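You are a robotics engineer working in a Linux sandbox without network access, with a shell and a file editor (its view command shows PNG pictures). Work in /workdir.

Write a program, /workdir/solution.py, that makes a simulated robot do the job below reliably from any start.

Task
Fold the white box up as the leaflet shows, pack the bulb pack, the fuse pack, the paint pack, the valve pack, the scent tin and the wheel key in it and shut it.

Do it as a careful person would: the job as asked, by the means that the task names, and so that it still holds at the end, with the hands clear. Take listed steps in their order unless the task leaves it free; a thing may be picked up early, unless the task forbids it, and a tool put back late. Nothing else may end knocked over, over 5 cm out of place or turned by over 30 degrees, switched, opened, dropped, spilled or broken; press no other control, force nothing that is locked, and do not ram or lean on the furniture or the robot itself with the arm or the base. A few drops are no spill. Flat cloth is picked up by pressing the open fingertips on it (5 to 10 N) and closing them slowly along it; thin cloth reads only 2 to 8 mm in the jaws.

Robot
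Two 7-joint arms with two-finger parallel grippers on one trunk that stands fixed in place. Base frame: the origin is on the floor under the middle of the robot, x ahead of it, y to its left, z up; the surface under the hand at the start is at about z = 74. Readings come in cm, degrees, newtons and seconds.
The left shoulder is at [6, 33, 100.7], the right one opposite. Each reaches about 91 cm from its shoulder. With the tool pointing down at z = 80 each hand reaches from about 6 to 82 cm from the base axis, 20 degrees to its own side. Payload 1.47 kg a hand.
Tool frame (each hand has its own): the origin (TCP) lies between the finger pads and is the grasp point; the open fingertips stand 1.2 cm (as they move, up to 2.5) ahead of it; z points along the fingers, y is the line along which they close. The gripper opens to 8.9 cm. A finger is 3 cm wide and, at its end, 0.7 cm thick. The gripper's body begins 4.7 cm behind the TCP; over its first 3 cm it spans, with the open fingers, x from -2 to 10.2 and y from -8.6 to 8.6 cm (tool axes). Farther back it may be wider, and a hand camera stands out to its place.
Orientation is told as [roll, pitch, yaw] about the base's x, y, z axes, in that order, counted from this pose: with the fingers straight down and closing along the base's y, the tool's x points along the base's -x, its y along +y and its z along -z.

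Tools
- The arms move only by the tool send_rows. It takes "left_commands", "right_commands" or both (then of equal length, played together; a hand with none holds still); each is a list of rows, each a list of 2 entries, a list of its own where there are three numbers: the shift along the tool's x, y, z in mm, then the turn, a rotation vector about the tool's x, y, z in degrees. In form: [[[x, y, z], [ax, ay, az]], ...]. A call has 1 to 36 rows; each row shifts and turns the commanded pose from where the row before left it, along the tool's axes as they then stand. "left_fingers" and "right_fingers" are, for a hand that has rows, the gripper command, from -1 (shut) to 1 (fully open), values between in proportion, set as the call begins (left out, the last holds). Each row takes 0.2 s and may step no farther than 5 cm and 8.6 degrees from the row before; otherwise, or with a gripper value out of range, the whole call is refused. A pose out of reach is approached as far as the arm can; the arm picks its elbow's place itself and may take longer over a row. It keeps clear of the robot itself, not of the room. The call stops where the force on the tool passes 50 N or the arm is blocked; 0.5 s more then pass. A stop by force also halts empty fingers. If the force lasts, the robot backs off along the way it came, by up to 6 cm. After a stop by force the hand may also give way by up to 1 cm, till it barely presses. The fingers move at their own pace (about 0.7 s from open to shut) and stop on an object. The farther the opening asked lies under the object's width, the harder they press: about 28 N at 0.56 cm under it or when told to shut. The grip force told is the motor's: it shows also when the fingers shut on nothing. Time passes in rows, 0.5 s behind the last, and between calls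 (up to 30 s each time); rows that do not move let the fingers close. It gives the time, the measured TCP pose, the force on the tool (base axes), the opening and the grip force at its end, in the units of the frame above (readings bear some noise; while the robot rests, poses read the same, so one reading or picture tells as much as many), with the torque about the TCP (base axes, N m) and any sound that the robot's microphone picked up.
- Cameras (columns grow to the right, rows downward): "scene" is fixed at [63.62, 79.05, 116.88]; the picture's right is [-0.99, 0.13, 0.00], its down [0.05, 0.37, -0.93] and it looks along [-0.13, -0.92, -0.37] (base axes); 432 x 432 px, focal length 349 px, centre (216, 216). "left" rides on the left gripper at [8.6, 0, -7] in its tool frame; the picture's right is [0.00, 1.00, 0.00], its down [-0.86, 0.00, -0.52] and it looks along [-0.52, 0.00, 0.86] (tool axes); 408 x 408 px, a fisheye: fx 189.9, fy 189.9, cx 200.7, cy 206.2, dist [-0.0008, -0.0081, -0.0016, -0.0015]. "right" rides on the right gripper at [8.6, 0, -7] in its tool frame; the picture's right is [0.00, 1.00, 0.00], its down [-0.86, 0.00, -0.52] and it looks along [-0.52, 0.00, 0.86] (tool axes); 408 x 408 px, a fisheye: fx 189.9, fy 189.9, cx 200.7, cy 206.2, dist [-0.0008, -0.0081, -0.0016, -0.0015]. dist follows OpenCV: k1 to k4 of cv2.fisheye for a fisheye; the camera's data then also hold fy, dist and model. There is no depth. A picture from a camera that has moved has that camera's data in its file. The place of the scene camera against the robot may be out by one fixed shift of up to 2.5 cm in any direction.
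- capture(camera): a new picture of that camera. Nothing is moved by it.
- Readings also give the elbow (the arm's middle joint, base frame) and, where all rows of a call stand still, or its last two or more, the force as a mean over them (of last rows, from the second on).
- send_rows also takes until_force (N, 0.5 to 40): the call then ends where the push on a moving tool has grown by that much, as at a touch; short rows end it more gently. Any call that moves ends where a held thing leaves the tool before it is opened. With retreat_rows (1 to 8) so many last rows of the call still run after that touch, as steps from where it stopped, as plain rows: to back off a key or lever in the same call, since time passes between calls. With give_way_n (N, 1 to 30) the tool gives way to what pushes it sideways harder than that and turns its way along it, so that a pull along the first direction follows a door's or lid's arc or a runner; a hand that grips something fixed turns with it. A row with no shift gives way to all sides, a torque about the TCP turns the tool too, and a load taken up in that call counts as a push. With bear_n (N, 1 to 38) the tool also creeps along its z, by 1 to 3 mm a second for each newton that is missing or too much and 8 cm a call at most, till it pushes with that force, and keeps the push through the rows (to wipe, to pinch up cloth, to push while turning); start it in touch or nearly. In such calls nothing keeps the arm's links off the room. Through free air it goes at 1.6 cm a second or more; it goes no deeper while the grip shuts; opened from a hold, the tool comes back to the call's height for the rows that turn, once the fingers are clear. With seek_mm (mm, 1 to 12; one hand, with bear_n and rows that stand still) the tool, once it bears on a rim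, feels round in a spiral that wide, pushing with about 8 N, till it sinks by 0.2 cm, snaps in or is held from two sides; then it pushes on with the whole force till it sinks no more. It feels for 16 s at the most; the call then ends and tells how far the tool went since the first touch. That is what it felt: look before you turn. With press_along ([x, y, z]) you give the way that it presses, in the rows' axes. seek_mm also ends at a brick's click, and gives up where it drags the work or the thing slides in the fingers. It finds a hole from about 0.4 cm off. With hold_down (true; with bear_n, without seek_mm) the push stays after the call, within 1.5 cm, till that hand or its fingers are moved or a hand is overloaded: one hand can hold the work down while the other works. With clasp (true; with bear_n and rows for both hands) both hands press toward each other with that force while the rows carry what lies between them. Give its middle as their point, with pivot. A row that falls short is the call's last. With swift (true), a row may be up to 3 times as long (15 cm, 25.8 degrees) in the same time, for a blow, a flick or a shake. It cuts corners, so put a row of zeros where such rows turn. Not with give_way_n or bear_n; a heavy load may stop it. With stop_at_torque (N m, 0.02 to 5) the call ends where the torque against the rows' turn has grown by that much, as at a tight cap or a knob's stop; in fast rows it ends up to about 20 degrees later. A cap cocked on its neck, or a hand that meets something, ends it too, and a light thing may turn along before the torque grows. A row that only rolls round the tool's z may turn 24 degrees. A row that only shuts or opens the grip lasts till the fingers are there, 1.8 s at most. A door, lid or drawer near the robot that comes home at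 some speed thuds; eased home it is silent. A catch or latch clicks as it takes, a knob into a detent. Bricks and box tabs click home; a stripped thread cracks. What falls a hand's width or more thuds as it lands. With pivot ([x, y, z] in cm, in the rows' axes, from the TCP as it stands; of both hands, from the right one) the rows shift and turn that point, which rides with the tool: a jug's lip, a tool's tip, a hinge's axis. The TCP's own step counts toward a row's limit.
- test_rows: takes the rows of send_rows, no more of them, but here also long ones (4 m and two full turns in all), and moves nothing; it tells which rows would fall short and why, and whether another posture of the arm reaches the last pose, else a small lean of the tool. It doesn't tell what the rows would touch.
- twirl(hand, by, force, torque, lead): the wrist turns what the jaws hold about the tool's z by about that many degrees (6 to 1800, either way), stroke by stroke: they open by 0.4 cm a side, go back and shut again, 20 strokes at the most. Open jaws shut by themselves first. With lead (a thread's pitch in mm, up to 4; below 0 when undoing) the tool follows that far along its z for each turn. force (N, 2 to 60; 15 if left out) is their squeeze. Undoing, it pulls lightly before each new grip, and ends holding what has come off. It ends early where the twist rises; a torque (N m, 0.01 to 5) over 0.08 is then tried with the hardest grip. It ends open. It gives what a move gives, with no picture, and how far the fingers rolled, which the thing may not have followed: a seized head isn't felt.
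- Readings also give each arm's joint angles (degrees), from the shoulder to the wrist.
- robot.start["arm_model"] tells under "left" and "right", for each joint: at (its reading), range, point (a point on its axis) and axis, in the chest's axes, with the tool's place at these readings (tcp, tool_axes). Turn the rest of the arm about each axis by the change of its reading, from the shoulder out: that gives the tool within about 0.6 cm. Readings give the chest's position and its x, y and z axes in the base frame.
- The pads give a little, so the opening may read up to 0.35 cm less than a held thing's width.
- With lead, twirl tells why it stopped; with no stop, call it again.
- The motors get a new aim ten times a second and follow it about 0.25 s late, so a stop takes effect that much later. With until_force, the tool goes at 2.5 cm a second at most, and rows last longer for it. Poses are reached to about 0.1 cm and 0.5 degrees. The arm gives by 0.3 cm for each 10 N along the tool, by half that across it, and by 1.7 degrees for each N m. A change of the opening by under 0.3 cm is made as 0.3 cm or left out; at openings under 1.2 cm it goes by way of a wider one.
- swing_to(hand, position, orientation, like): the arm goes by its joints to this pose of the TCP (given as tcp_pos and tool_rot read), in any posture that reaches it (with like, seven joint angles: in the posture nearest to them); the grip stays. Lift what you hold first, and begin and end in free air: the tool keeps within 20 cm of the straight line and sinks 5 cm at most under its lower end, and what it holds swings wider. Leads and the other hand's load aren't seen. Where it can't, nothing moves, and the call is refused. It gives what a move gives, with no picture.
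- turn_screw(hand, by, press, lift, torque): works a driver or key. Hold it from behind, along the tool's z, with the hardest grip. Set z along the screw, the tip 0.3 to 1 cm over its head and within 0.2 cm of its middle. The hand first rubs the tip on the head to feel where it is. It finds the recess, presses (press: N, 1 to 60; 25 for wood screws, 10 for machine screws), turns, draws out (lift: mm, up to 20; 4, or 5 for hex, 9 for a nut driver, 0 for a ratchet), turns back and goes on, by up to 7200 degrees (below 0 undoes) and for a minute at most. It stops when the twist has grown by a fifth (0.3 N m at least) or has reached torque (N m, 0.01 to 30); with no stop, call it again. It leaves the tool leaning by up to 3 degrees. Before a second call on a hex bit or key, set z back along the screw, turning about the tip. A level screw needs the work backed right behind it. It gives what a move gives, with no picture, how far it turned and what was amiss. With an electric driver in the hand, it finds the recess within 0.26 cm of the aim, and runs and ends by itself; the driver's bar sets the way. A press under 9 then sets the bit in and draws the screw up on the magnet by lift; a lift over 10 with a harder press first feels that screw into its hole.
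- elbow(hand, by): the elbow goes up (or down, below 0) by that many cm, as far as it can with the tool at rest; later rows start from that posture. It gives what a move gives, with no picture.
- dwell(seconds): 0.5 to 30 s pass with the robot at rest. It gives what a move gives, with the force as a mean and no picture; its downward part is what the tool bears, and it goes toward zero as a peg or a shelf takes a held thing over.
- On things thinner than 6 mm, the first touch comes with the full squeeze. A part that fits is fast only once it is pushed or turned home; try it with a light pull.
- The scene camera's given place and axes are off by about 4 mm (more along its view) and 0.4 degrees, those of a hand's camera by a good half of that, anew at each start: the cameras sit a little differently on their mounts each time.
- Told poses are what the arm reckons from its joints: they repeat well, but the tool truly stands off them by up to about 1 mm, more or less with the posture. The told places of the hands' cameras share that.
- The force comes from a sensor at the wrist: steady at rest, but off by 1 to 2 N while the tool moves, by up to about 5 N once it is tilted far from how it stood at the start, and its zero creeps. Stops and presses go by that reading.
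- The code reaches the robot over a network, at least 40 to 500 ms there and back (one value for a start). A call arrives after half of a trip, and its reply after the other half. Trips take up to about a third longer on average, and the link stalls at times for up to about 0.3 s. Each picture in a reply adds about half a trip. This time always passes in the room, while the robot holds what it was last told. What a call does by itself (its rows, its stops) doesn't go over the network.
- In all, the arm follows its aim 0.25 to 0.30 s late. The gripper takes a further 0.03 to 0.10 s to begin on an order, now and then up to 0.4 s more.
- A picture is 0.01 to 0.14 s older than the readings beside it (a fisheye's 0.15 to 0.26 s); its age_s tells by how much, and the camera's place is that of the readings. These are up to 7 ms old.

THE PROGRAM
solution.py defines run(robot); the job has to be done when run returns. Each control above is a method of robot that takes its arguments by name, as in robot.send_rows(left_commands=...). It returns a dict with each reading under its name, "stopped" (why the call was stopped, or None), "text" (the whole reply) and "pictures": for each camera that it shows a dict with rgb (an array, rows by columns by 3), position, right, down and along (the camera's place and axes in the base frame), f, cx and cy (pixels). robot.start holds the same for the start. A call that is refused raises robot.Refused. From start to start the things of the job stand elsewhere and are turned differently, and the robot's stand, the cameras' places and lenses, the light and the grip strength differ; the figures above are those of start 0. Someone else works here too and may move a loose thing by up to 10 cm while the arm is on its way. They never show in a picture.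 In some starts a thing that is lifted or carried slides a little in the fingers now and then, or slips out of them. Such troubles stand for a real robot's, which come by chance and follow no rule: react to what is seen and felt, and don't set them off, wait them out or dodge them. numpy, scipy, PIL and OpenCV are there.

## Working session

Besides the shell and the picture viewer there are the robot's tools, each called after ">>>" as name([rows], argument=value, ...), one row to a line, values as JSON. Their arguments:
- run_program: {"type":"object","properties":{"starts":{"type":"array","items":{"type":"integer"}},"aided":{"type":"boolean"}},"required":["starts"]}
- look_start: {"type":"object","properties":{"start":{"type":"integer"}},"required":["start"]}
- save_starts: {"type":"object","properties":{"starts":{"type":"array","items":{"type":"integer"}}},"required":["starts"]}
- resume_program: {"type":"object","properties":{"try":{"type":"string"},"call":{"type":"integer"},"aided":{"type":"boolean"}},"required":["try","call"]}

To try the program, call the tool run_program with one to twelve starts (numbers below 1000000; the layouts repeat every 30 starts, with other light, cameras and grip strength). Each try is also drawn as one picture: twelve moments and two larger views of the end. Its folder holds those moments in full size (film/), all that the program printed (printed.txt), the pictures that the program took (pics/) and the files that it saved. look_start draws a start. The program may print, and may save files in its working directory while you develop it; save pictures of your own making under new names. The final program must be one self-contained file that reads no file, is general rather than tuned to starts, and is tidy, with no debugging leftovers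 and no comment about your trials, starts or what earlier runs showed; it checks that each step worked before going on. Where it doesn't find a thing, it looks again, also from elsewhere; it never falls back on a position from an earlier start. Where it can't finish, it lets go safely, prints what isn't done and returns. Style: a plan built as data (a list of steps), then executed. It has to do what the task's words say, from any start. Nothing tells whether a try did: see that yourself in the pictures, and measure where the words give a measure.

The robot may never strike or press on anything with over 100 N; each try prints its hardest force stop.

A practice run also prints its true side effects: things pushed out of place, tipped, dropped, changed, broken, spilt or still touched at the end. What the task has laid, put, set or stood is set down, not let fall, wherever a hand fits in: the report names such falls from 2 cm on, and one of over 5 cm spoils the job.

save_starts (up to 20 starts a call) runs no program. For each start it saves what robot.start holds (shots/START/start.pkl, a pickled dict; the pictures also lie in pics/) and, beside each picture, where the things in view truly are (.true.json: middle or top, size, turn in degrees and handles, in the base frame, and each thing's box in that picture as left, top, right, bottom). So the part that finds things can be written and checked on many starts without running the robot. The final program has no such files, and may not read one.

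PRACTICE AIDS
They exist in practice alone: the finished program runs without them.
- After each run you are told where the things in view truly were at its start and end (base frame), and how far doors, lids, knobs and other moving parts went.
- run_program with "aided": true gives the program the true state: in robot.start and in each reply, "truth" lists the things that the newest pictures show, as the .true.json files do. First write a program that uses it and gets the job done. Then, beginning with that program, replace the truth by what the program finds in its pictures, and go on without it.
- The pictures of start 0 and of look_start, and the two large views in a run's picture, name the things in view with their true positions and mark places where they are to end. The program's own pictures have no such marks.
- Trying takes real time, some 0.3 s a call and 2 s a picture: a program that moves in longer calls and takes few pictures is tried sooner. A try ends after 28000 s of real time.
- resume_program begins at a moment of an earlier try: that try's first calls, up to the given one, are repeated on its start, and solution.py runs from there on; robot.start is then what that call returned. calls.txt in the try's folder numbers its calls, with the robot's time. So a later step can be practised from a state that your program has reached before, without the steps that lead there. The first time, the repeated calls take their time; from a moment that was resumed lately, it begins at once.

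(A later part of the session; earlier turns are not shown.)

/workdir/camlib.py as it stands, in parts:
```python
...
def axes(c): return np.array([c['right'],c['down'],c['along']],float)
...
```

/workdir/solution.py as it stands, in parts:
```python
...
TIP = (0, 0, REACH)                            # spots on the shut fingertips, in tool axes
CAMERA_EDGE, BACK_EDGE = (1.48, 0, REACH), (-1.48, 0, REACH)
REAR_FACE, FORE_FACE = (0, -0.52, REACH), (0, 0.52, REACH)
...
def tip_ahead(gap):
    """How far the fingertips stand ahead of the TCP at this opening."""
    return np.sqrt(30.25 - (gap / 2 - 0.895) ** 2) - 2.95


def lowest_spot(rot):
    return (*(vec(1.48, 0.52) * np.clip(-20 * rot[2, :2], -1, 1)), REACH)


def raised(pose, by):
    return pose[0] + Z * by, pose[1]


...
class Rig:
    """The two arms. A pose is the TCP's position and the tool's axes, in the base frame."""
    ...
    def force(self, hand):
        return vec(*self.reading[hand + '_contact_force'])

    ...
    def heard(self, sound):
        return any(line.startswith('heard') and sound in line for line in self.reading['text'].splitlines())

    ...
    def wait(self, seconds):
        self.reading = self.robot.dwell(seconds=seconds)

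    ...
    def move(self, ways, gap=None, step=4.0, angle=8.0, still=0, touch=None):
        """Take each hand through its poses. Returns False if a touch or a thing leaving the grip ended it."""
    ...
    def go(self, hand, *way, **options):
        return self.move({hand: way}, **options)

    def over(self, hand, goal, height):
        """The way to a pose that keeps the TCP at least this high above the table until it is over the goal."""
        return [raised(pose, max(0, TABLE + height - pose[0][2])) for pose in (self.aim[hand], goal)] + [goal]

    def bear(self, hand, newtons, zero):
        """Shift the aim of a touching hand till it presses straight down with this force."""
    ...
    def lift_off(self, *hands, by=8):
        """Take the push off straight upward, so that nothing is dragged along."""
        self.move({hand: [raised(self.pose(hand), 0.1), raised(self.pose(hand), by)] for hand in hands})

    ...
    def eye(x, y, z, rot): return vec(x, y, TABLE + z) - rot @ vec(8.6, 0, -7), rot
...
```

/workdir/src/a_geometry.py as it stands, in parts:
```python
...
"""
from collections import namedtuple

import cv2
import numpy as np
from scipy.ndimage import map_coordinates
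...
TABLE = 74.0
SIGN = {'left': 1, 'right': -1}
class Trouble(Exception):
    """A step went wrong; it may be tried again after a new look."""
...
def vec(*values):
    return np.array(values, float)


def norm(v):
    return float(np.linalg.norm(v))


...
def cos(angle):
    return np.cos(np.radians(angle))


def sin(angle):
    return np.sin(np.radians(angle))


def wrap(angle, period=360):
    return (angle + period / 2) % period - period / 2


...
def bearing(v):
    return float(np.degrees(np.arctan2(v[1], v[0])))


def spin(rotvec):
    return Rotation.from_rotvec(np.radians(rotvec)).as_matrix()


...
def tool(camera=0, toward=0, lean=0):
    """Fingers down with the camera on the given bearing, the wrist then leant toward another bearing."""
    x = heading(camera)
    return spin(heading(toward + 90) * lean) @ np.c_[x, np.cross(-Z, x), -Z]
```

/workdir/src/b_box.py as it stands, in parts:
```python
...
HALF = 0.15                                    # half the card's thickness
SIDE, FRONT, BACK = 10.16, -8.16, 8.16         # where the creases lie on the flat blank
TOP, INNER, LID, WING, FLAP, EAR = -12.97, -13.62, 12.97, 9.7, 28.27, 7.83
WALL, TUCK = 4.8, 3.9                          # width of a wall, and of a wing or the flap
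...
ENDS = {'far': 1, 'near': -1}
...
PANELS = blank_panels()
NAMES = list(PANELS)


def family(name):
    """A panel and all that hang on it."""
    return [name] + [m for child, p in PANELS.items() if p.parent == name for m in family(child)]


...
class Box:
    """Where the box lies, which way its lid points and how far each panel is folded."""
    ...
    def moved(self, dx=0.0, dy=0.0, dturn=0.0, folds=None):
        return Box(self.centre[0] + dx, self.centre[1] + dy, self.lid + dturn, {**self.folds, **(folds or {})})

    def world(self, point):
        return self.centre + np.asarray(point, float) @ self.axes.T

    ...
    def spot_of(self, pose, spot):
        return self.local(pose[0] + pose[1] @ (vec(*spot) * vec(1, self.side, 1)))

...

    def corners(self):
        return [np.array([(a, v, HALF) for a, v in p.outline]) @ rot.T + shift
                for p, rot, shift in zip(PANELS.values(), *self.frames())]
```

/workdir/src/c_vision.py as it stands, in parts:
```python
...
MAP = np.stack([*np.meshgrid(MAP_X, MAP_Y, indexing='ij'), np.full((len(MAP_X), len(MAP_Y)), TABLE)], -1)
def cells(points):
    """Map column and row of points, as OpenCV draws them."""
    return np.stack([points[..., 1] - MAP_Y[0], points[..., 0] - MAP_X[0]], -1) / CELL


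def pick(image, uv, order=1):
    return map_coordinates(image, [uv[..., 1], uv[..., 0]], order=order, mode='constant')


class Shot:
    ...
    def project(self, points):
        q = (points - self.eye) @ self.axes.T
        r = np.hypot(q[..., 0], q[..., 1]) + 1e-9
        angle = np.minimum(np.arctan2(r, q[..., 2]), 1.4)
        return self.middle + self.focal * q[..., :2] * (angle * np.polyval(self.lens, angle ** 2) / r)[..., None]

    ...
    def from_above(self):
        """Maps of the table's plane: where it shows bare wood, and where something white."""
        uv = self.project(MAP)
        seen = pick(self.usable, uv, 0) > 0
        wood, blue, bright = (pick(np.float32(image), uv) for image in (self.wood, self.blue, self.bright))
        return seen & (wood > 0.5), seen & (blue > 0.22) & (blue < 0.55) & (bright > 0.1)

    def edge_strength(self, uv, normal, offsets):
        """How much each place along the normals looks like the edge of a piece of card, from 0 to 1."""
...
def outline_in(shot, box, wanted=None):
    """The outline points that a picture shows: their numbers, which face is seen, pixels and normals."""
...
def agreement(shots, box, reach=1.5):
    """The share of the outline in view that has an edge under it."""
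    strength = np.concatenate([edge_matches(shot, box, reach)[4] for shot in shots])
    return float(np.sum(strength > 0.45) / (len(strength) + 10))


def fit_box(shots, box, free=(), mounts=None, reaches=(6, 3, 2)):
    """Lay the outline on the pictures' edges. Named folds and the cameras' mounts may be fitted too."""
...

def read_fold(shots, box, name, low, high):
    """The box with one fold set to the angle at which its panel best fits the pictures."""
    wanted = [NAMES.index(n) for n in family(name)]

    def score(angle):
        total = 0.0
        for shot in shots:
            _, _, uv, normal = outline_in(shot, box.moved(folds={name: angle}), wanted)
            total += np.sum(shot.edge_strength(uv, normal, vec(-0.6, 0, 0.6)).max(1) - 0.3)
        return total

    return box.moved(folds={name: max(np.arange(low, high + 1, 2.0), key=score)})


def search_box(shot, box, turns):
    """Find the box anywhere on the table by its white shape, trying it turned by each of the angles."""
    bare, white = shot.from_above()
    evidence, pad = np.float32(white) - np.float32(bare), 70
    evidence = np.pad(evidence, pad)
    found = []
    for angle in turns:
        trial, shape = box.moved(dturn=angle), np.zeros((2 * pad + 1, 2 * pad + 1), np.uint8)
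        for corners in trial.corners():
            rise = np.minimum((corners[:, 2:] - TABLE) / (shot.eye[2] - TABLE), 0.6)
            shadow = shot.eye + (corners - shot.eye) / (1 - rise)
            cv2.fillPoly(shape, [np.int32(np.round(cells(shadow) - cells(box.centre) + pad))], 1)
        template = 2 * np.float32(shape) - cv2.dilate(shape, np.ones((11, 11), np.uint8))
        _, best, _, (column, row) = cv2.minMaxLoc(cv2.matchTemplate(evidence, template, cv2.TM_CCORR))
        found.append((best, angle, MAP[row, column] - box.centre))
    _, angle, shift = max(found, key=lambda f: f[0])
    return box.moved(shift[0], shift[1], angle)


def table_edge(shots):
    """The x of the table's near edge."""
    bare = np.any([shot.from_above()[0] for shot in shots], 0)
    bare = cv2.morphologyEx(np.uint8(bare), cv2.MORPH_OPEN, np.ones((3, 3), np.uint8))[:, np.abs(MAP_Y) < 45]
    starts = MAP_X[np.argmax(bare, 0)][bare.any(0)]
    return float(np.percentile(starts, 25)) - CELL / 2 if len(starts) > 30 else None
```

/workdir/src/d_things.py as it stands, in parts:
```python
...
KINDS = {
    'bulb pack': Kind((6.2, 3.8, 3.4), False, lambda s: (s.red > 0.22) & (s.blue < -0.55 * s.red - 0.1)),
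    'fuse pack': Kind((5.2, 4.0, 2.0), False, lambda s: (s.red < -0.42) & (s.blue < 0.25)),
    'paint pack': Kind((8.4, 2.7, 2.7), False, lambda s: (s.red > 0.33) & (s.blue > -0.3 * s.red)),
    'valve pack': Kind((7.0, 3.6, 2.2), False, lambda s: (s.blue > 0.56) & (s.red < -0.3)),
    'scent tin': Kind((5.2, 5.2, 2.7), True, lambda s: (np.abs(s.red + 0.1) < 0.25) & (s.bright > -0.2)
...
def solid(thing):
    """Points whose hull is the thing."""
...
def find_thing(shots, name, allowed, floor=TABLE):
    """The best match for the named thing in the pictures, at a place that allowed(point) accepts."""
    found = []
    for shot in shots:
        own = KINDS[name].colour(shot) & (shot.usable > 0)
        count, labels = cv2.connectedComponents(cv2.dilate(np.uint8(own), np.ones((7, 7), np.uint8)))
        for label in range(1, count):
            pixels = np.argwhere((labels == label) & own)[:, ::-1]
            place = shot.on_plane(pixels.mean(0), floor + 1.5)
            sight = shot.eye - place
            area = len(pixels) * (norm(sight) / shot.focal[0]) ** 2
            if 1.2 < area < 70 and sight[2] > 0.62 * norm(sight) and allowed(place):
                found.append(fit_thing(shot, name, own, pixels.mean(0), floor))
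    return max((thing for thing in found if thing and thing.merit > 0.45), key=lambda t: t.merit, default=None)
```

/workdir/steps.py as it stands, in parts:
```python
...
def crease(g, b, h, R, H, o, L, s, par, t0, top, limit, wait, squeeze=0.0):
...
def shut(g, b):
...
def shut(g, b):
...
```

```bash
cd /workdir && sed -i 's/thing.merit > 0.45/thing.merit > 0.55/' src/d_things.py && python - <<'EOF'
p='src/c_vision.py'; s=open(p).read()
a=s.index("def read_fold"); b=s.index("def search_box")
s=s[:a]+'''def read_folds(shots, box, names):
    """The box with one fold, or two in a row, set to the angles that fit the pictures best."""
    wanted = [NAMES.index(n) for n in family(names[0])]

    def score(angles, blur):
        trial, total = box.moved(folds=dict(zip(names, angles))), 0.0
        for shot in shots:
            _, _, uv, normal = outline_in(shot, trial, wanted)
            total += np.sum(shot.edge_strength(uv, normal, np.arange(-blur, blur + 0.1, 0.6)).max(1) - 0.3)
        return total

    step, blur = (2.0, 0.6) if len(names) == 1 else (6.0, 1.8)
    best = max(product(*(np.arange(0, LIMITS.get(n, 125), step) for n in names)), key=lambda t: score(t, blur))
    best = max(product(*(t + np.arange(-4, 5) for t in best)), key=lambda t: score(t, 0.6))
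    return box.moved(folds=dict(zip(names, best)))


'''+s[b:]
s=s.replace('''def search_box(shot, box, turns):''','''def search_box(shot, box, turns, edge):''')
s=s.replace('''    evidence, pad = np.float32(white) - np.float32(bare), 70
    evidence = np.pad(evidence, pad)
''','''    pad = 70
    evidence = np.pad((np.float32(white) - np.float32(bare)) * (MAP[..., 0] > edge), pad)
''')
a=s.index("def table_edge")
s=s[:a]+'''def table_edge(shots):
    """The x of the table's near edge, from pictures taken above the table; None if they don't show it."""
    xs, starts = np.arange(20, 60, 0.1), []
    for shot in shots:
        uv = shot.project(np.stack(np.broadcast_arrays(xs, shot.eye[1] + np.arange(-24, 25)[:, None], TABLE), -1))
        seen, wood = (np.uint8(pick(np.float32(image), uv) > 0.5) for image in (shot.usable, shot.wood))
        wood = cv2.morphologyEx(wood & seen, cv2.MORPH_OPEN, np.ones((1, 21), np.uint8))
        starts += [xs[i] for row, i in enumerate(np.argmax(wood, 1)) if i > 10 and seen[row, i - 10]]
    agreeing = [x for x in starts if sum(abs(x - other) < 0.3 for other in starts) >= 10]
    return float(np.median([x for x in agreeing if x < min(agreeing) + 1])) if agreeing else None
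'''
open(p,'w').write(s)
p='src/a_geometry.py'; s=open(p).read()
s=s.replace("from collections import namedtuple\n","from collections import namedtuple\nfrom functools import partial\nfrom itertools import product\n")
open(p,'w').write(s)
p='src/b_box.py'; s=open(p).read()
s=s.replace("NAMES = list(PANELS)\n","NAMES = list(PANELS)\nLIMITS = {'front wall': 100, 'back wall': 100, 'lid': 100}          # how far a panel can be found folded\n")
s=s.replace('''    def corners(self):''','''    def top(self):
        """The height of the highest panel above the table."""
        return max(corners[:, 2].max() for corners in self.corners()) - TABLE

    def corners(self):''')
open(p,'w').write(s)
EOF
cat > src/f_look.py <<'EOF'


# ---------------------------------------------------------------- looking

CAMERA = (8.6, 0, -7)
VIEWS = ((48, 33, 10), (66, 33, 25), (48, 18, 10), (52, 50, 15), (66, 18, 25))     # camera x, |y|, lean


class Job:
    """What is known of the scene so far."""

    def __init__(self, robot):
        self.rig = Rig(robot)
        self.edge = self.box = None
        self.bare = np.zeros(MAP.shape[:2], bool)              # where the table has been seen bare
        self.things = {}                                       # those that lie on the table
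        self.packed = {}                                       # those that lie in the box
        self.marks = set()                                     # what was felt or heard to be done
        self.held = None                                       # the hand that carries a thing

    def clear_height(self):
        """A height of the TCP at which the fingers pass over everything."""
        return max(self.box.top() if self.box else 0, 8) + 6

    def on_table(self, point):
        outline = cv2.convexHull(np.int32(np.argwhere(self.bare)[:, ::-1]))
        return point[0] > self.edge and cv2.pointPolygonTest(outline, tuple(cells(point)), False) >= 0

    def note_bare(self, shots):
        for shot in shots:
            bare = np.uint8(shot.from_above()[0] & (MAP[..., 0] > self.edge))
            count, labels = cv2.connectedComponents(cv2.morphologyEx(bare, cv2.MORPH_OPEN, np.ones((3, 3), np.uint8)))
            self.bare |= (labels > 0) & (np.bincount(labels.ravel())[labels] > 1500)

    def note_things(self, shots, names):
        """Look for these things on the table; the key last, since dark faces of the others resemble it."""
        found = {}
        for name in names:
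            others = [t for n, t in {**self.things, **found}.items() if n != name and name == 'wheel key']
            thing = find_thing(shots, name, lambda point: self.on_table(point) and all(
                distance_to(solid(other), point) > 1.2 for other in others))
            if thing:
                found[name] = thing
        self.things.update(found)
        return found


def camera_pose(point, rot):
    return vec(*point) - rot @ vec(*CAMERA), rot


def locate_box(job, shots, turns):
    """Search the whole table for the box as it is folded now."""
    prior = job.box or Box(0, 0, 90)
    fits = [fit_box(shots, search_box(shot, prior, turns, job.edge), reaches=(8, 4, 2)) for shot in shots]
    return max(fits, key=lambda box: agreement(shots, box))


def survey(job, attempt=0):
    """Look the table over from more and more places till the box and the loose things are found."""
    rig, shots = job.rig, []
    wanted = [name for name in KINDS if name not in job.packed]
    job.things = {}
    for number, (x, y, lean) in enumerate(VIEWS):
        rot = tool(0, 180, lean)
        poses = {hand: camera_pose((x, sign * (y + 4 * attempt), TABLE + 38), rot) for hand, sign in SIGN.items()}
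        rig.move({hand: rig.over(hand, pose, job.clear_height()) for hand, pose in poses.items()}, gap=0, still=2)
        new = [rig.shot(hand) for hand in SIGN]
        shots += new
        job.edge = job.edge or table_edge(new)
        if job.edge is None:
            continue
        job.note_bare(new)
        if job.box is None:
            box = locate_box(job, new, np.arange(0, 360, 5))
            job.box = box if agreement(new, box) > 0.55 else None
        if number and len(job.note_things(shots, wanted)) == len(wanted) and job.box:
            return


def surveyed(job):
    return job.box is not None and len(job.things) + len(job.packed) == len(KINDS)


def box_views(job, camera=0, spread=0):
    """Pictures from over the front and over the lid, with both hands clear of the box."""
    rig, box = job.rig, job.box
    poses = {box.fore: box.at((0, -13 - spread, 33), tool(camera), CAMERA),
             box.rear: box.at((0, 27 + spread, 33), tool(-camera), CAMERA)}
    rig.move({hand: rig.over(hand, pose, job.clear_height()) for hand, pose in poses.items()}, gap=0, still=2)
    return [rig.shot(hand) for hand in poses]


def measure_box(shots, box, chains):
    box = fit_box(shots, box, reaches=(10, 5, 3))
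    for names in chains:
        box = read_folds(shots, box, names)
    bent = [name for name in NAMES if box.folds[name] > 8 and name != 'inner wall']
    return fit_box(shots, box, bent, reaches=(4, 2, 2))


def look(job, chains=()):
    """Measure where the box is now, and read the named folds anew."""
    for camera, spread in ((0, 0), (25, 4), (-25, 0)):
        shots = box_views(job, camera, spread)
        box = measure_box(shots, job.box, chains)
        if agreement(shots, box) < 0.55:
            other = measure_box(shots, locate_box(job, shots, np.arange(-40, 41, 4)), chains)
            box = max(box, other, key=lambda b: agreement(shots, b))
        if agreement(shots, box) > 0.4:
            moved, job.box = norm(box.centre - job.box.centre), box
            if moved < 5:
                return shots
    raise Trouble('the box is not to be made out')


def calibrate(job, attempt):
    """Find how the cameras sit on their mounts, from views of the flat blank with the wrists turned."""
    shots = box_views(job, 110, 8) + box_views(job)
    job.box = fit_box(shots, job.box, mounts=job.rig.mounts, reaches=(6, 3, 2, 2))
    if agreement(shots, job.box) > 0.6:
        job.marks.add('calibrated')
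    else:
        job.rig.mounts = {hand: np.zeros(6) for hand in SIGN}
EOF
cat >> src/d_things.py <<'EOF'


def distance_to(points, place):
    """How far a place lies outside the hull of some points, seen from above; below 0 inside."""
    return -cv2.pointPolygonTest(cv2.convexHull(np.float32(points[:, :2])), (float(place[0]), float(place[1])), True)
EOF
cat > src/g_fold.py <<'EOF'


# ---------------------------------------------------------------- folding
# Points and tool orientations are in box axes. "Near" panels hang over the table's edge.

INSET = 6.0                                    # of the base's middle from the table's edge while folding
CARD = 2 * HALF


def work_place(job):
    box = job.box
    return Box(job.edge + INSET, -9 * box.side, 90 * box.side, box.folds)


def approach(job, hand, pose, **options):
    job.rig.go(hand, *job.rig.over(hand, pose, job.clear_height()), **options)


def hold(job, hand, a, v, rot, newtons, z=CARD):
    """Pin the card down with the shut fingertips."""
    rig, box, spot = job.rig, job.box, lowest_spot(rot)
    approach(job, hand, box.at((a, v, max(6.5, z + 2)), rot, spot), gap=0, still=1)
    zero = rig.force(hand)
    rig.go(hand, box.at((a, v, z - 0.7), rot, spot), touch=4)
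    if not -0.6 < box.spot_of(rig.pose(hand), spot)[2] - z < 1.2:
        raise Trouble('the fingers did not land on the card')
    rig.bear(hand, newtons, zero)


def align(job, attempt):
    """Slide the blank under two fingertips till one side hangs over the table's edge."""
    rig, box, goal = job.rig, job.box, work_place(job)
    spots = {box.fore: (0, -3), box.rear: (0, 21)}
    for hand, spot in spots.items():
        hold(job, hand, *spot, tool(), 10)
    shift, swivel = (goal.centre - box.centre) * (1 + SLIP), wrap(goal.lid - box.lid) * (1 + SLIP)
    shares = np.linspace(0, 1, 3 + int(norm(shift) + abs(swivel) / 2.5))[1:]
    ways = {}
    for hand in spots:
        point, rot = rig.aim[hand]
        ways[hand] = [(box.centre + shift * t + spin(Z * swivel * t) @ (point - box.centre), spin(Z * swivel * t) @ rot)
                      for t in shares]
    job.box = box.moved(*(goal.centre - box.centre)[:2], wrap(goal.lid - box.lid))
    rig.move(ways, still=2)
    rig.lift_off(*spots)


SLIP = 0.1


def aligned(job):
    ends = job.box.world([(0, -15, 0), (0, 31, 0)])
    return np.abs(ends[:, 0] - job.edge - INSET).max() < 0.7 and abs(job.box.centre[1] - work_place(job).centre[1]) < 2.5


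def start_far_panel(job, attempt, clamp, lifter, v, hinge, width, reach, top):
    """Clamp a far panel and tip the rest of the blank up from its near edge, which opens the crease."""
    rig, box = job.rig, job.box
    clamp, lifter = getattr(box, clamp), getattr(box, lifter)
    rot, top = tool(0, 180, 30), top + 6 * attempt

    def at(a, z):
        return box.at((a, v[1], z), rot, CAMERA_EDGE)

    def carrying(angle):
        return at(hinge - (hinge + reach) * cos(angle) + 1.25, HALF + (hinge + reach) * sin(angle) - 2.17)

    approach(job, lifter, box.at((-reach - 3, v[1], 14), tool(), TIP), gap=0)
    hold(job, clamp, hinge + width - 1.7, v[0], tool(), 18)
    rig.go(lifter, at(-reach - 2, 3), at(-reach - 1, -2.6), carrying(-1))
    rig.go(lifter, *map(carrying, np.linspace(2, top, 12)), step=2, still=20)
    rig.go(lifter, *map(carrying, np.linspace(top - 4, -1, 11)), at(-reach - 2, -2.6), at(-reach - 3, 10), step=3)
    rig.go(clamp, raised(rig.pose(clamp), 0.1), raised(rig.pose(clamp), 1.6), step=0.3)


def swing(hinge, out, width, angle, inset, slope):
    """Where the fingertip is when a finger of this slope carries a panel's edge an inset from its tip."""
    def way(t):
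        return out * cos(t) + Z * sin(t)

    return vec(*hinge, HALF) + width * way(angle) + HALF * way(angle - 90) - inset * way(max(angle, slope))


def overfold(job, hand, rot, spot, path, start, top, limit, seconds):
    """Carry a panel along a path of angles far past square, hold it there and let it spring back."""
    rig, box = job.rig, job.box
    zero, angle = rig.force(hand), 125
    rig.go(hand, *(box.at(path(t), rot, spot) for t in np.linspace(start, angle, 21)))
    while angle < top + 15 and norm(rig.force(hand) - zero) < limit:
        tip = box.spot_of(rig.pose(hand), spot)
        reached = min(range(90, 180), key=lambda t: norm(path(t) - tip))
        if reached >= top - 2:
            break
        angle += min(8, top - reached + 1)
        rig.go(hand, box.at(path(angle), rot, spot))
    rig.wait(seconds)
    rig.go(hand, *(box.at(path(t), rot, spot) for t in np.linspace(angle - 10, 55, 8)),
           box.at(path(35) + Z * 9, rot, spot))


def fold_far_panel(job, attempt, name, holder, pin, v, width, top, limit, seconds):
    """Push a started far panel up by its edge and over."""
    rig, box = job.rig, job.box
    holder, hand = (box.rear, box.fore) if holder == 'rear' else (box.fore, box.rear)
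    hinge, rot = PANELS[name].hinge[0], tool(0, -90 if hand == box.fore else 90, 10)

    def path(angle):
        return swing((hinge, v), X, width, angle, 1.25, 90) - X * 0.45 * np.clip((70 - angle) / 40, 0, 1)

    approach(job, hand, box.at((hinge + width + 1.2, v, 12), rot, BACK_EDGE), gap=0)
    hold(job, holder, *pin)
    rig.go(hand, *(box.at((hinge + width + a, v, 0.4), rot, BACK_EDGE) for a in (1.2, -0.55)))
    overfold(job, hand, rot, BACK_EDGE, path, 20, top + 4 * attempt, limit, min(30, seconds + 8 * attempt))
    rig.lift_off(holder)


def fold_near_panel(job, attempt, name, pin, v, width, top, limit, seconds):
    """Lift an overhanging panel from below and push it over."""
    rig, box = job.rig, job.box
    hinge, rot = PANELS[name].hinge[0], tool(0, 180, 30)

    def path(angle):
        return swing((hinge, v), -X, width, angle, np.interp(angle, (20, 50), (1.9, 1.25)), 60)

    approach(job, box.rear, box.at((hinge - width - 2.2, v, 10), rot, CAMERA_EDGE), gap=0)
    hold(job, box.fore, *pin)
    rig.go(box.rear, *(box.at((hinge - width - a, v, z), rot, CAMERA_EDGE) for a, z in ((2.2, 3), (0, -2))))
    overfold(job, box.rear, rot, CAMERA_EDGE, path, -5, top + 4 * attempt, limit, min(30, seconds + 8 * attempt))
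    rig.lift_off(box.fore)


def fold_ears(job, attempt, which, least, top, seconds):
    """Sweep the ears at the front or the back into the box."""
    rig, box = job.rig, job.box
    way = 1 if which == 'back' else -1
    hand, holder = (box.rear, box.fore)[::way]
    rot = tool(0, 90 * way, 12)
    hold(job, holder, 0, -2 * way, tool(0, -90 * way, 20), 25)
    for end, sign in ENDS.items():
        if box.folds[f'{end} {which} ear'] >= least:
            continue

        def behind(angle, rise=0):
            along, back = vec(-sign * sin(angle), way * cos(angle), 0), vec(sign * cos(angle), way * sin(angle), 0)
            point = vec(sign * 10.45, way * EAR, 2 + rise) + 3.6 * along + back * (np.abs(back) @ (1.48, 0.7, 0) + HALF)
            return box.at(point - X * sign * np.interp(angle, (0, 40, 90, 130), (0, 0.6, 0.6, 0)), rot, TIP)

        approach(job, hand, behind(-40, 7), gap=0)
        rig.go(hand, behind(-40), *map(behind, np.linspace(-30, top, 18)))
        rig.wait(seconds * 3 ** min(attempt, 1))
        rig.go(hand, *map(behind, np.linspace(top - 15, 0.4 * top, 6)), behind(0.4 * top, 8))
    rig.lift_off(holder)


def lift_by_corner(job, hinge, width, top, middle, seconds):
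    """Lift a front panel by its overhanging corner, slide along it toward the middle and push it over."""
    rig, box, rot = job.rig, job.box, tool(0, -90, 35)

    def carrying(angle, a):
        return box.at(swing((a, hinge), -Y, width, angle, np.interp(angle, (20, 55), (1.6, 1.2)), 55), rot, REAR_FACE)

    rig.go(box.fore, box.at((-9.4, -21.2, 8), rot, REAR_FACE), box.at((-9.4, -19.8, -1.8), rot, REAR_FACE))
    rig.go(box.fore, *(carrying(t, np.interp(t, (36, 75), (-9.4, middle))) for t in np.linspace(-6, top, 24)), step=1.5)
    rig.wait(seconds)
    rig.go(box.fore, *(carrying(t, middle) for t in np.linspace(top - 10, 0.4 * top, 6)),
           box.at((middle, hinge - width - 3, 8), rot, REAR_FACE))


def crease_wall_top(job, attempt):
    box = job.box
    approach(job, box.fore, box.at((-9.4, -22, 12), tool(0, -90, 35), TIP), gap=0)
    hold(job, box.rear, 1, -10.8, tool(0, 90, 45), 30)
    lift_by_corner(job, -13.1, 5.05, 112 + 10 * attempt, -6, 8)
    job.rig.lift_off(box.rear)


def raise_front_wall(job, attempt):
    box = job.box
    approach(job, box.fore, box.at((-9.4, -22, 12), tool(0, -90, 35), TIP), gap=0)
    hold(job, box.rear, -1, 2, tool(-20, 90, 35), 30)
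    lift_by_corner(job, FRONT, 4.95, 88, -1, 5 + 8 * attempt)
    job.rig.lift_off(box.rear)


# The open jaws roll the front wall over: the inner fingertip's v and z, and the outer one's z.
ROLL = ((-4.9, 7.4, 3.8), (-4.35, 6.15, 3.7), (-4.3, 5.1, 3.5), (-4.4, 4.15, 3.2), (-4.7, 3.35, 3.0),
        (-5.05, 2.5, 2.5), (-5.3, 1.55, 1.55), (-5.8, 1.1, 1.1))


def roll_front_wall(job, attempt):
    """Roll the inner wall down over the ears between the jaws, then pinch the double wall flat."""
    rig, box, hand = job.rig, job.box, job.box.fore

    def jaws(inner, outer):
        span = vec(*inner) - vec(*outer)
        gap = norm(span)
        return box.at((3, *outer), tool(0, -90, bearing(span)), (0, gap / 2, tip_ahead(gap))), gap

    pose, gap = jaws((-12.6, 7.4), (-16, 3.8))
    approach(job, hand, pose, gap=gap)
    hold(job, box.rear, -1, 2, tool(-20, 90, 35), 30)
    zero = rig.force(hand)
    for v, z, outer in ROLL:
        pose, gap = jaws((v, z), (-8.45, outer))
        if not rig.go(hand, pose, gap=gap, step=1, angle=4, still=1):
            rig.go(hand, pose, step=1, angle=4, still=1)
        if (rig.force(hand) - zero)[2] > 22:
            raise Trouble('the front wall jams')
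    rig.lift_off(box.rear, by=3)
    pinch = raised(rig.pose(hand), 0.1)
    rig.go(hand, pinch, gap=0, still=8)
    for _ in range(10):
        if rig.gap(hand) < 1.05:
            job.marks.add('pinched')
            break
        rig.go(hand, raised(pinch, 0.3), pinch, step=0.15, still=3)
    rig.go(hand, gap=5, still=4)
    rig.lift_off(hand, box.rear, by=7)


def lock_front_wall(job, attempt):
    """Press the double wall down till its tabs click into the base."""
    rig, box, hand = job.rig, job.box, job.box.fore

    def on_top(z):
        return box.at((1, -7.9 + 0.15 * (5.3 - z), z), tool(), TIP)

    approach(job, hand, on_top(6.5), gap=0, still=2)
    zero = rig.force(hand)
    for z in np.arange(5.3, 2.8, -0.3):
        rig.go(hand, on_top(z), step=0.3, still=1)
        if rig.heard('click'):
            job.marks.add('clicked')
        if (rig.force(hand) - zero)[2] > 30:
            job.marks.add('pressed')
            break
    rig.lift_off(hand)


def fold_flap(job, attempt):
    """Crease the flap only part way: its spring against the front wall is what keeps the lid shut."""
    rig, box, hand, rot = job.rig, job.box, job.box.rear, tool(0, 90, 35)
    top, rim = 112 + 12 * attempt, FLAP + TUCK

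    def at(a, v, z):
        return box.at((a, v, z), rot, FORE_FACE)

    def carrying(angle, a):
        return at(*swing((a, FLAP), Y, TUCK, angle, np.interp(angle, (20, 55), (1.6, 1.1)), 55))

    approach(job, hand, at(-8.4, rim + 3, 10), gap=0)
    hold(job, box.fore, 0.5, 21, tool(0, -80, 25), 28)
    rig.go(hand, at(-8.4, rim + 1.6, -1.8))
    rig.go(hand, *(carrying(t, -8.4) for t in np.linspace(-6, 66, 12)), step=1.5, still=8)
    rig.go(hand, carrying(45, -8.4), carrying(20, -8.4), at(-8.4, rim + 1.5, 1), at(0.5, rim + 1.5, 1),
           at(0.5, rim + 1, 0.4))
    rig.go(hand, *(carrying(t, 0.5) for t in np.linspace(24, top, 20)), step=1.5)
    rig.wait(2)
    rig.go(hand, *(carrying(t, 0.5) for t in np.linspace(top - 12, 45, 6)), at(0, FLAP + 6, 8))
    rig.lift_off(box.fore)


def start_back_wall(job, attempt):
    """Lift the lid by its overhanging edge, so that a finger can get under it afterwards."""
    rig, box, hand, rot = job.rig, job.box, job.box.rear, tool(0, 180, 38)
    top, radius = 54 + 5 * attempt, 7.0

    def at(a, v, z):
        return box.at((a, v, z), rot, CAMERA_EDGE)

    def carrying(angle):
        edge = swing((-9.85, BACK), Y, radius, angle, 0, 0)
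        return at(*(edge + Y * 0.6 * sin(angle) + 2.2 * rot[:, 2]))

    approach(job, hand, at(-15, 22, 12), gap=0)
    hold(job, box.fore, -1, 3, tool(0, -90, 25), 28)
    rig.go(hand, at(-13, BACK + radius, 4), at(-11.5, BACK + radius, -2.4), carrying(-4))
    rig.go(hand, *map(carrying, np.linspace(0, top, 18)), step=1)
    rig.wait(5)
    rig.go(hand, *map(carrying, np.linspace(top - 8, 15, 5)), at(-14, BACK + radius, 2), at(-17, 20, 18))
    rig.lift_off(box.fore)


def under_lid(box, angle, rot, spot, inset):
    """The pose in which a finger carries the flat back wall and lid at this angle."""
    return box.at(swing((0, BACK), Y, FLAP - BACK, angle, inset, np.degrees(np.arcsin(-rot[2, 2]))), rot, spot)


def raise_back_wall(job, attempt):
    rig, box, hand, rot = job.rig, job.box, job.box.rear, tool(0, 90, 58)
    start = np.clip(box.folds['back wall'] - 8, 10, 30)

    def carrying(angle):
        return under_lid(box, angle, rot, FORE_FACE, 2.5)

    approach(job, hand, box.at((0, 34, 8), rot, FORE_FACE), gap=0)
    hold(job, box.fore, -1, 3, tool(0, -90, 25), 28)
    rig.go(hand, carrying(start))
    rig.go(hand, *map(carrying, np.linspace(start, 96, 24)), step=1.5)
    rig.wait(10)
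    rig.go(hand, *map(carrying, np.linspace(88, 32, 7)), box.at((0, 32, 14), rot, FORE_FACE))
    rig.lift_off(box.fore)


def pull_onto_table(job, attempt):
    """Take the box by its front wall and slide it wholly onto the table."""
    rig, box, hand = job.rig, job.box, job.box.fore
    goal = work_place(job).moved(dx=5.5)
    approach(job, hand, box.at((0, -EAR, 9), tool(), TIP), gap=4)
    if not rig.go(hand, box.at((0, -EAR, 2.2), tool(), TIP), touch=5):
        raise Trouble('the fingers did not pass the front wall')
    rig.go(hand, gap=0.5, still=5)
    job.box = goal
    rig.go(hand, goal.at((0, -EAR, 2.2), tool(), TIP), step=1, angle=3)
    rig.go(hand, gap=4, still=3)
    rig.lift_off(hand)


def on_the_table(job):
    goal = work_place(job).moved(dx=5.5)
    return norm(job.box.centre - goal.centre) < 1.5 and abs(wrap(job.box.lid - goal.lid)) < 5


def on_lid(rise, distance, above=HALF):
    """A point on the lid's outer face while the back wall stands and the lid is open by this angle."""
    return vec(0, BACK - distance * cos(rise) + above * sin(rise), 4.96 + distance * sin(rise) + above * cos(rise))


def shut_lid(job, attempt):
    """One finger brings the lid down while the other backs the back wall; the other hand tucks the flap in."""
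    rig, box = job.rig, job.box
    rear, fore, gap = box.rear, box.fore, 6.8
    inner, outer = (0, gap / 2, tip_ahead(gap)), (0, gap / 2 + 0.52, tip_ahead(gap))

    def raising(angle):
        return under_lid(box, angle, tool(0, 90, 50), outer, np.interp(angle, (60, 90), (2.5, 5)))

    def tipping(rise):
        distance, lean = (np.interp(rise, (45, 90), span) for span in ((7.5, 10.3), (40, 50)))
        return box.at(on_lid(rise, distance), tool(0, 90, lean), outer if rise > lean else inner)

    def closing(rise, back=8.36):
        point = on_lid(rise, 6)
        return box.at(point, tool(0, 90, np.degrees(np.arccos(min(1, (back - point[1]) / gap)))), inner)

    def tucking(angle):
        point = on_lid(20, FLAP - LID, 0) + vec(0, -TUCK * cos(angle - 20) - HALF, -TUCK * sin(angle - 20) - 1)
        return box.at(point, tool(-90), BACK_EDGE)

    start = box.folds['back wall'] - 9
    approach(job, rear, box.at((0, 32, 16), tool(0, 90, 50), outer), gap=gap)
    rig.go(rear, raising(start))
    hold(job, fore, 0, -7.85, tool(0, -90, 48), 15, z=5.1)
    rig.go(rear, *map(raising, np.linspace(start + 6, 90, 10)), step=2)
    rig.go(rear, *map(tipping, np.linspace(85, 40, 12)), step=1.2)
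    rig.go(rear, *map(closing, np.linspace(35, 20, 5)), step=1, angle=4, still=2)
    point, rot = rig.pose(fore)
    out = -box.axes[:, 1]
    rig.go(fore, (point + Z * 0.1, rot), (point + Z * 0.5, rot), step=0.2)
    rig.go(fore, (point + Z * 0.8 + out * 3, rot), (point + Z * 3 + out * 8, rot),
           box.at((0, -14, 9), tool(-90), BACK_EDGE), tucking(box.folds['flap'] - 12))
    rig.go(fore, *map(tucking, np.linspace(box.folds['flap'], 102, 6)), step=0.4, still=2)
    rig.go(rear, *map(closing, (17, 14, 12, 9)), step=0.3, angle=2, still=2)
    point, rot = rig.pose(fore)
    rig.go(fore, (point + out * 4, rot), (point + Z * 6 + out * 8, rot))
    zero = rig.force(rear)
    for rise in (4, 0, -3, -5, -7):
        rig.go(rear, closing(rise, 8.5), step=0.4, angle=2, still=1)
        if (rig.force(rear) - zero)[2] > 12:
            break
    rig.wait(5)
    rig.lift_off(rear)
EOF
grep -n "wiggle\|0.15" f*.py | head -5; cat runs/037*/solution.py | tail -22
```

```text
f1.py:14:    R=tool(180,180,30); off=(-1.48,0,0.0); H=vec(10.16,3,0.15); L=25.1
f2.py:9:    h=b.L; R=tool(180,180,30); off=(-1.48,0,2.48); H=vec(-10.16,0,0.15); o=-X
f2.py:12:    for a in (5,10,15,20,30,45,60,75,90,75,65,55,45,75,90,105,120,130,120,110,100,90,80):
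f2.py:16:        print(g.n,a,'true %.1f'%t,'tip %.1f'%(np.degrees(np.arctan2(p[2],-p[0]))-np.degrees(0.15/np.hypot(p[0],p[2]))*-1),'F',F,'M %.1f'%(-c[0]*F[2]+c[2]*F[0]), g.T['white box']['centre'],g.T['white box']['yaw'])
f3.py:9:    h=b.L; R=tool(180,180,30); off=(-1.48,0,2.48); H=vec(-10.16,0,0.15); o=-X
    g.go(h, b.at((5, 34, 14), tool(0, 90, 10)), b.at((-16, 30, 12), R, FORE), b.at((-16, 23, 4), R, FORE), b.at((-13.6, 23, -2.0), R, FORE))
    crease(g, b, h, R, H, -X, 3.9, lambda t: np.interp(t, (20, 50), (1.8, 1.2)), 60, -5, 153, 16, 12)
    g.see('near wing', h)
def flap(g, b, a0=-8.7):
    h = b.L; R = tool(0, 90, 35); off = (0, 0.52, 2.48); v = 28.27; L = 3.9
    g.go(h, b.at((a0, v + L + 3, 10), R, off), b.at((a0, v + L + 1.6, -1.8), R, off))
    P = lambda t: b.at(arc(vec(np.interp(t, (40, 80), (a0, 0)), v, 0.15), Y, Z, L, np.interp(t, (20, 55), (1.6, 1.1)), 55, t, t)[0], R, off)
    g.go(h, *[P(t) for t in np.linspace(-6, 140, 28)], step=1.5); g.show('lifted', h, b.F)
    for t in range(148, 185, 8):
        g.go(h, P(t)); g.show('more', h)
        if np.linalg.norm(g.force(h)) > 13: break
    g.see('lifted', b.F)
    g.last = g.r.dwell(seconds=12); g.n += 1
    g.go(h, *[b.at(p, R, off) for p in arc(vec(0, v, 0.15), Y, Z, L, 1.1, 55, t, 60, by=12)[1:]], b.at((0, v + 7, 8), R, off)); g.see('free', b.F)
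def main(g):
    b = true_frame(g)
    g.go(b.L, b.at((11, 22, 14), tool(0))); g.go(b.F, b.at((-10, -10, 20), tool(0)))
    tip_up(g, b, b.L, b.F, 9.7, 3.9, 22, 20, 13.6, 54); g.see('tip', b.L); b = true_frame(g)
    g.go(b.L, b.at((16, 26, 12), tool(0))); g.go(b.F, b.at((-8, 12, 16), tool(0)))
    far_wing(g, b); b = true_frame(g)
    near_wing(g, b); flap(g, b)
    release(g, b.F, 12); g.see('end')
```

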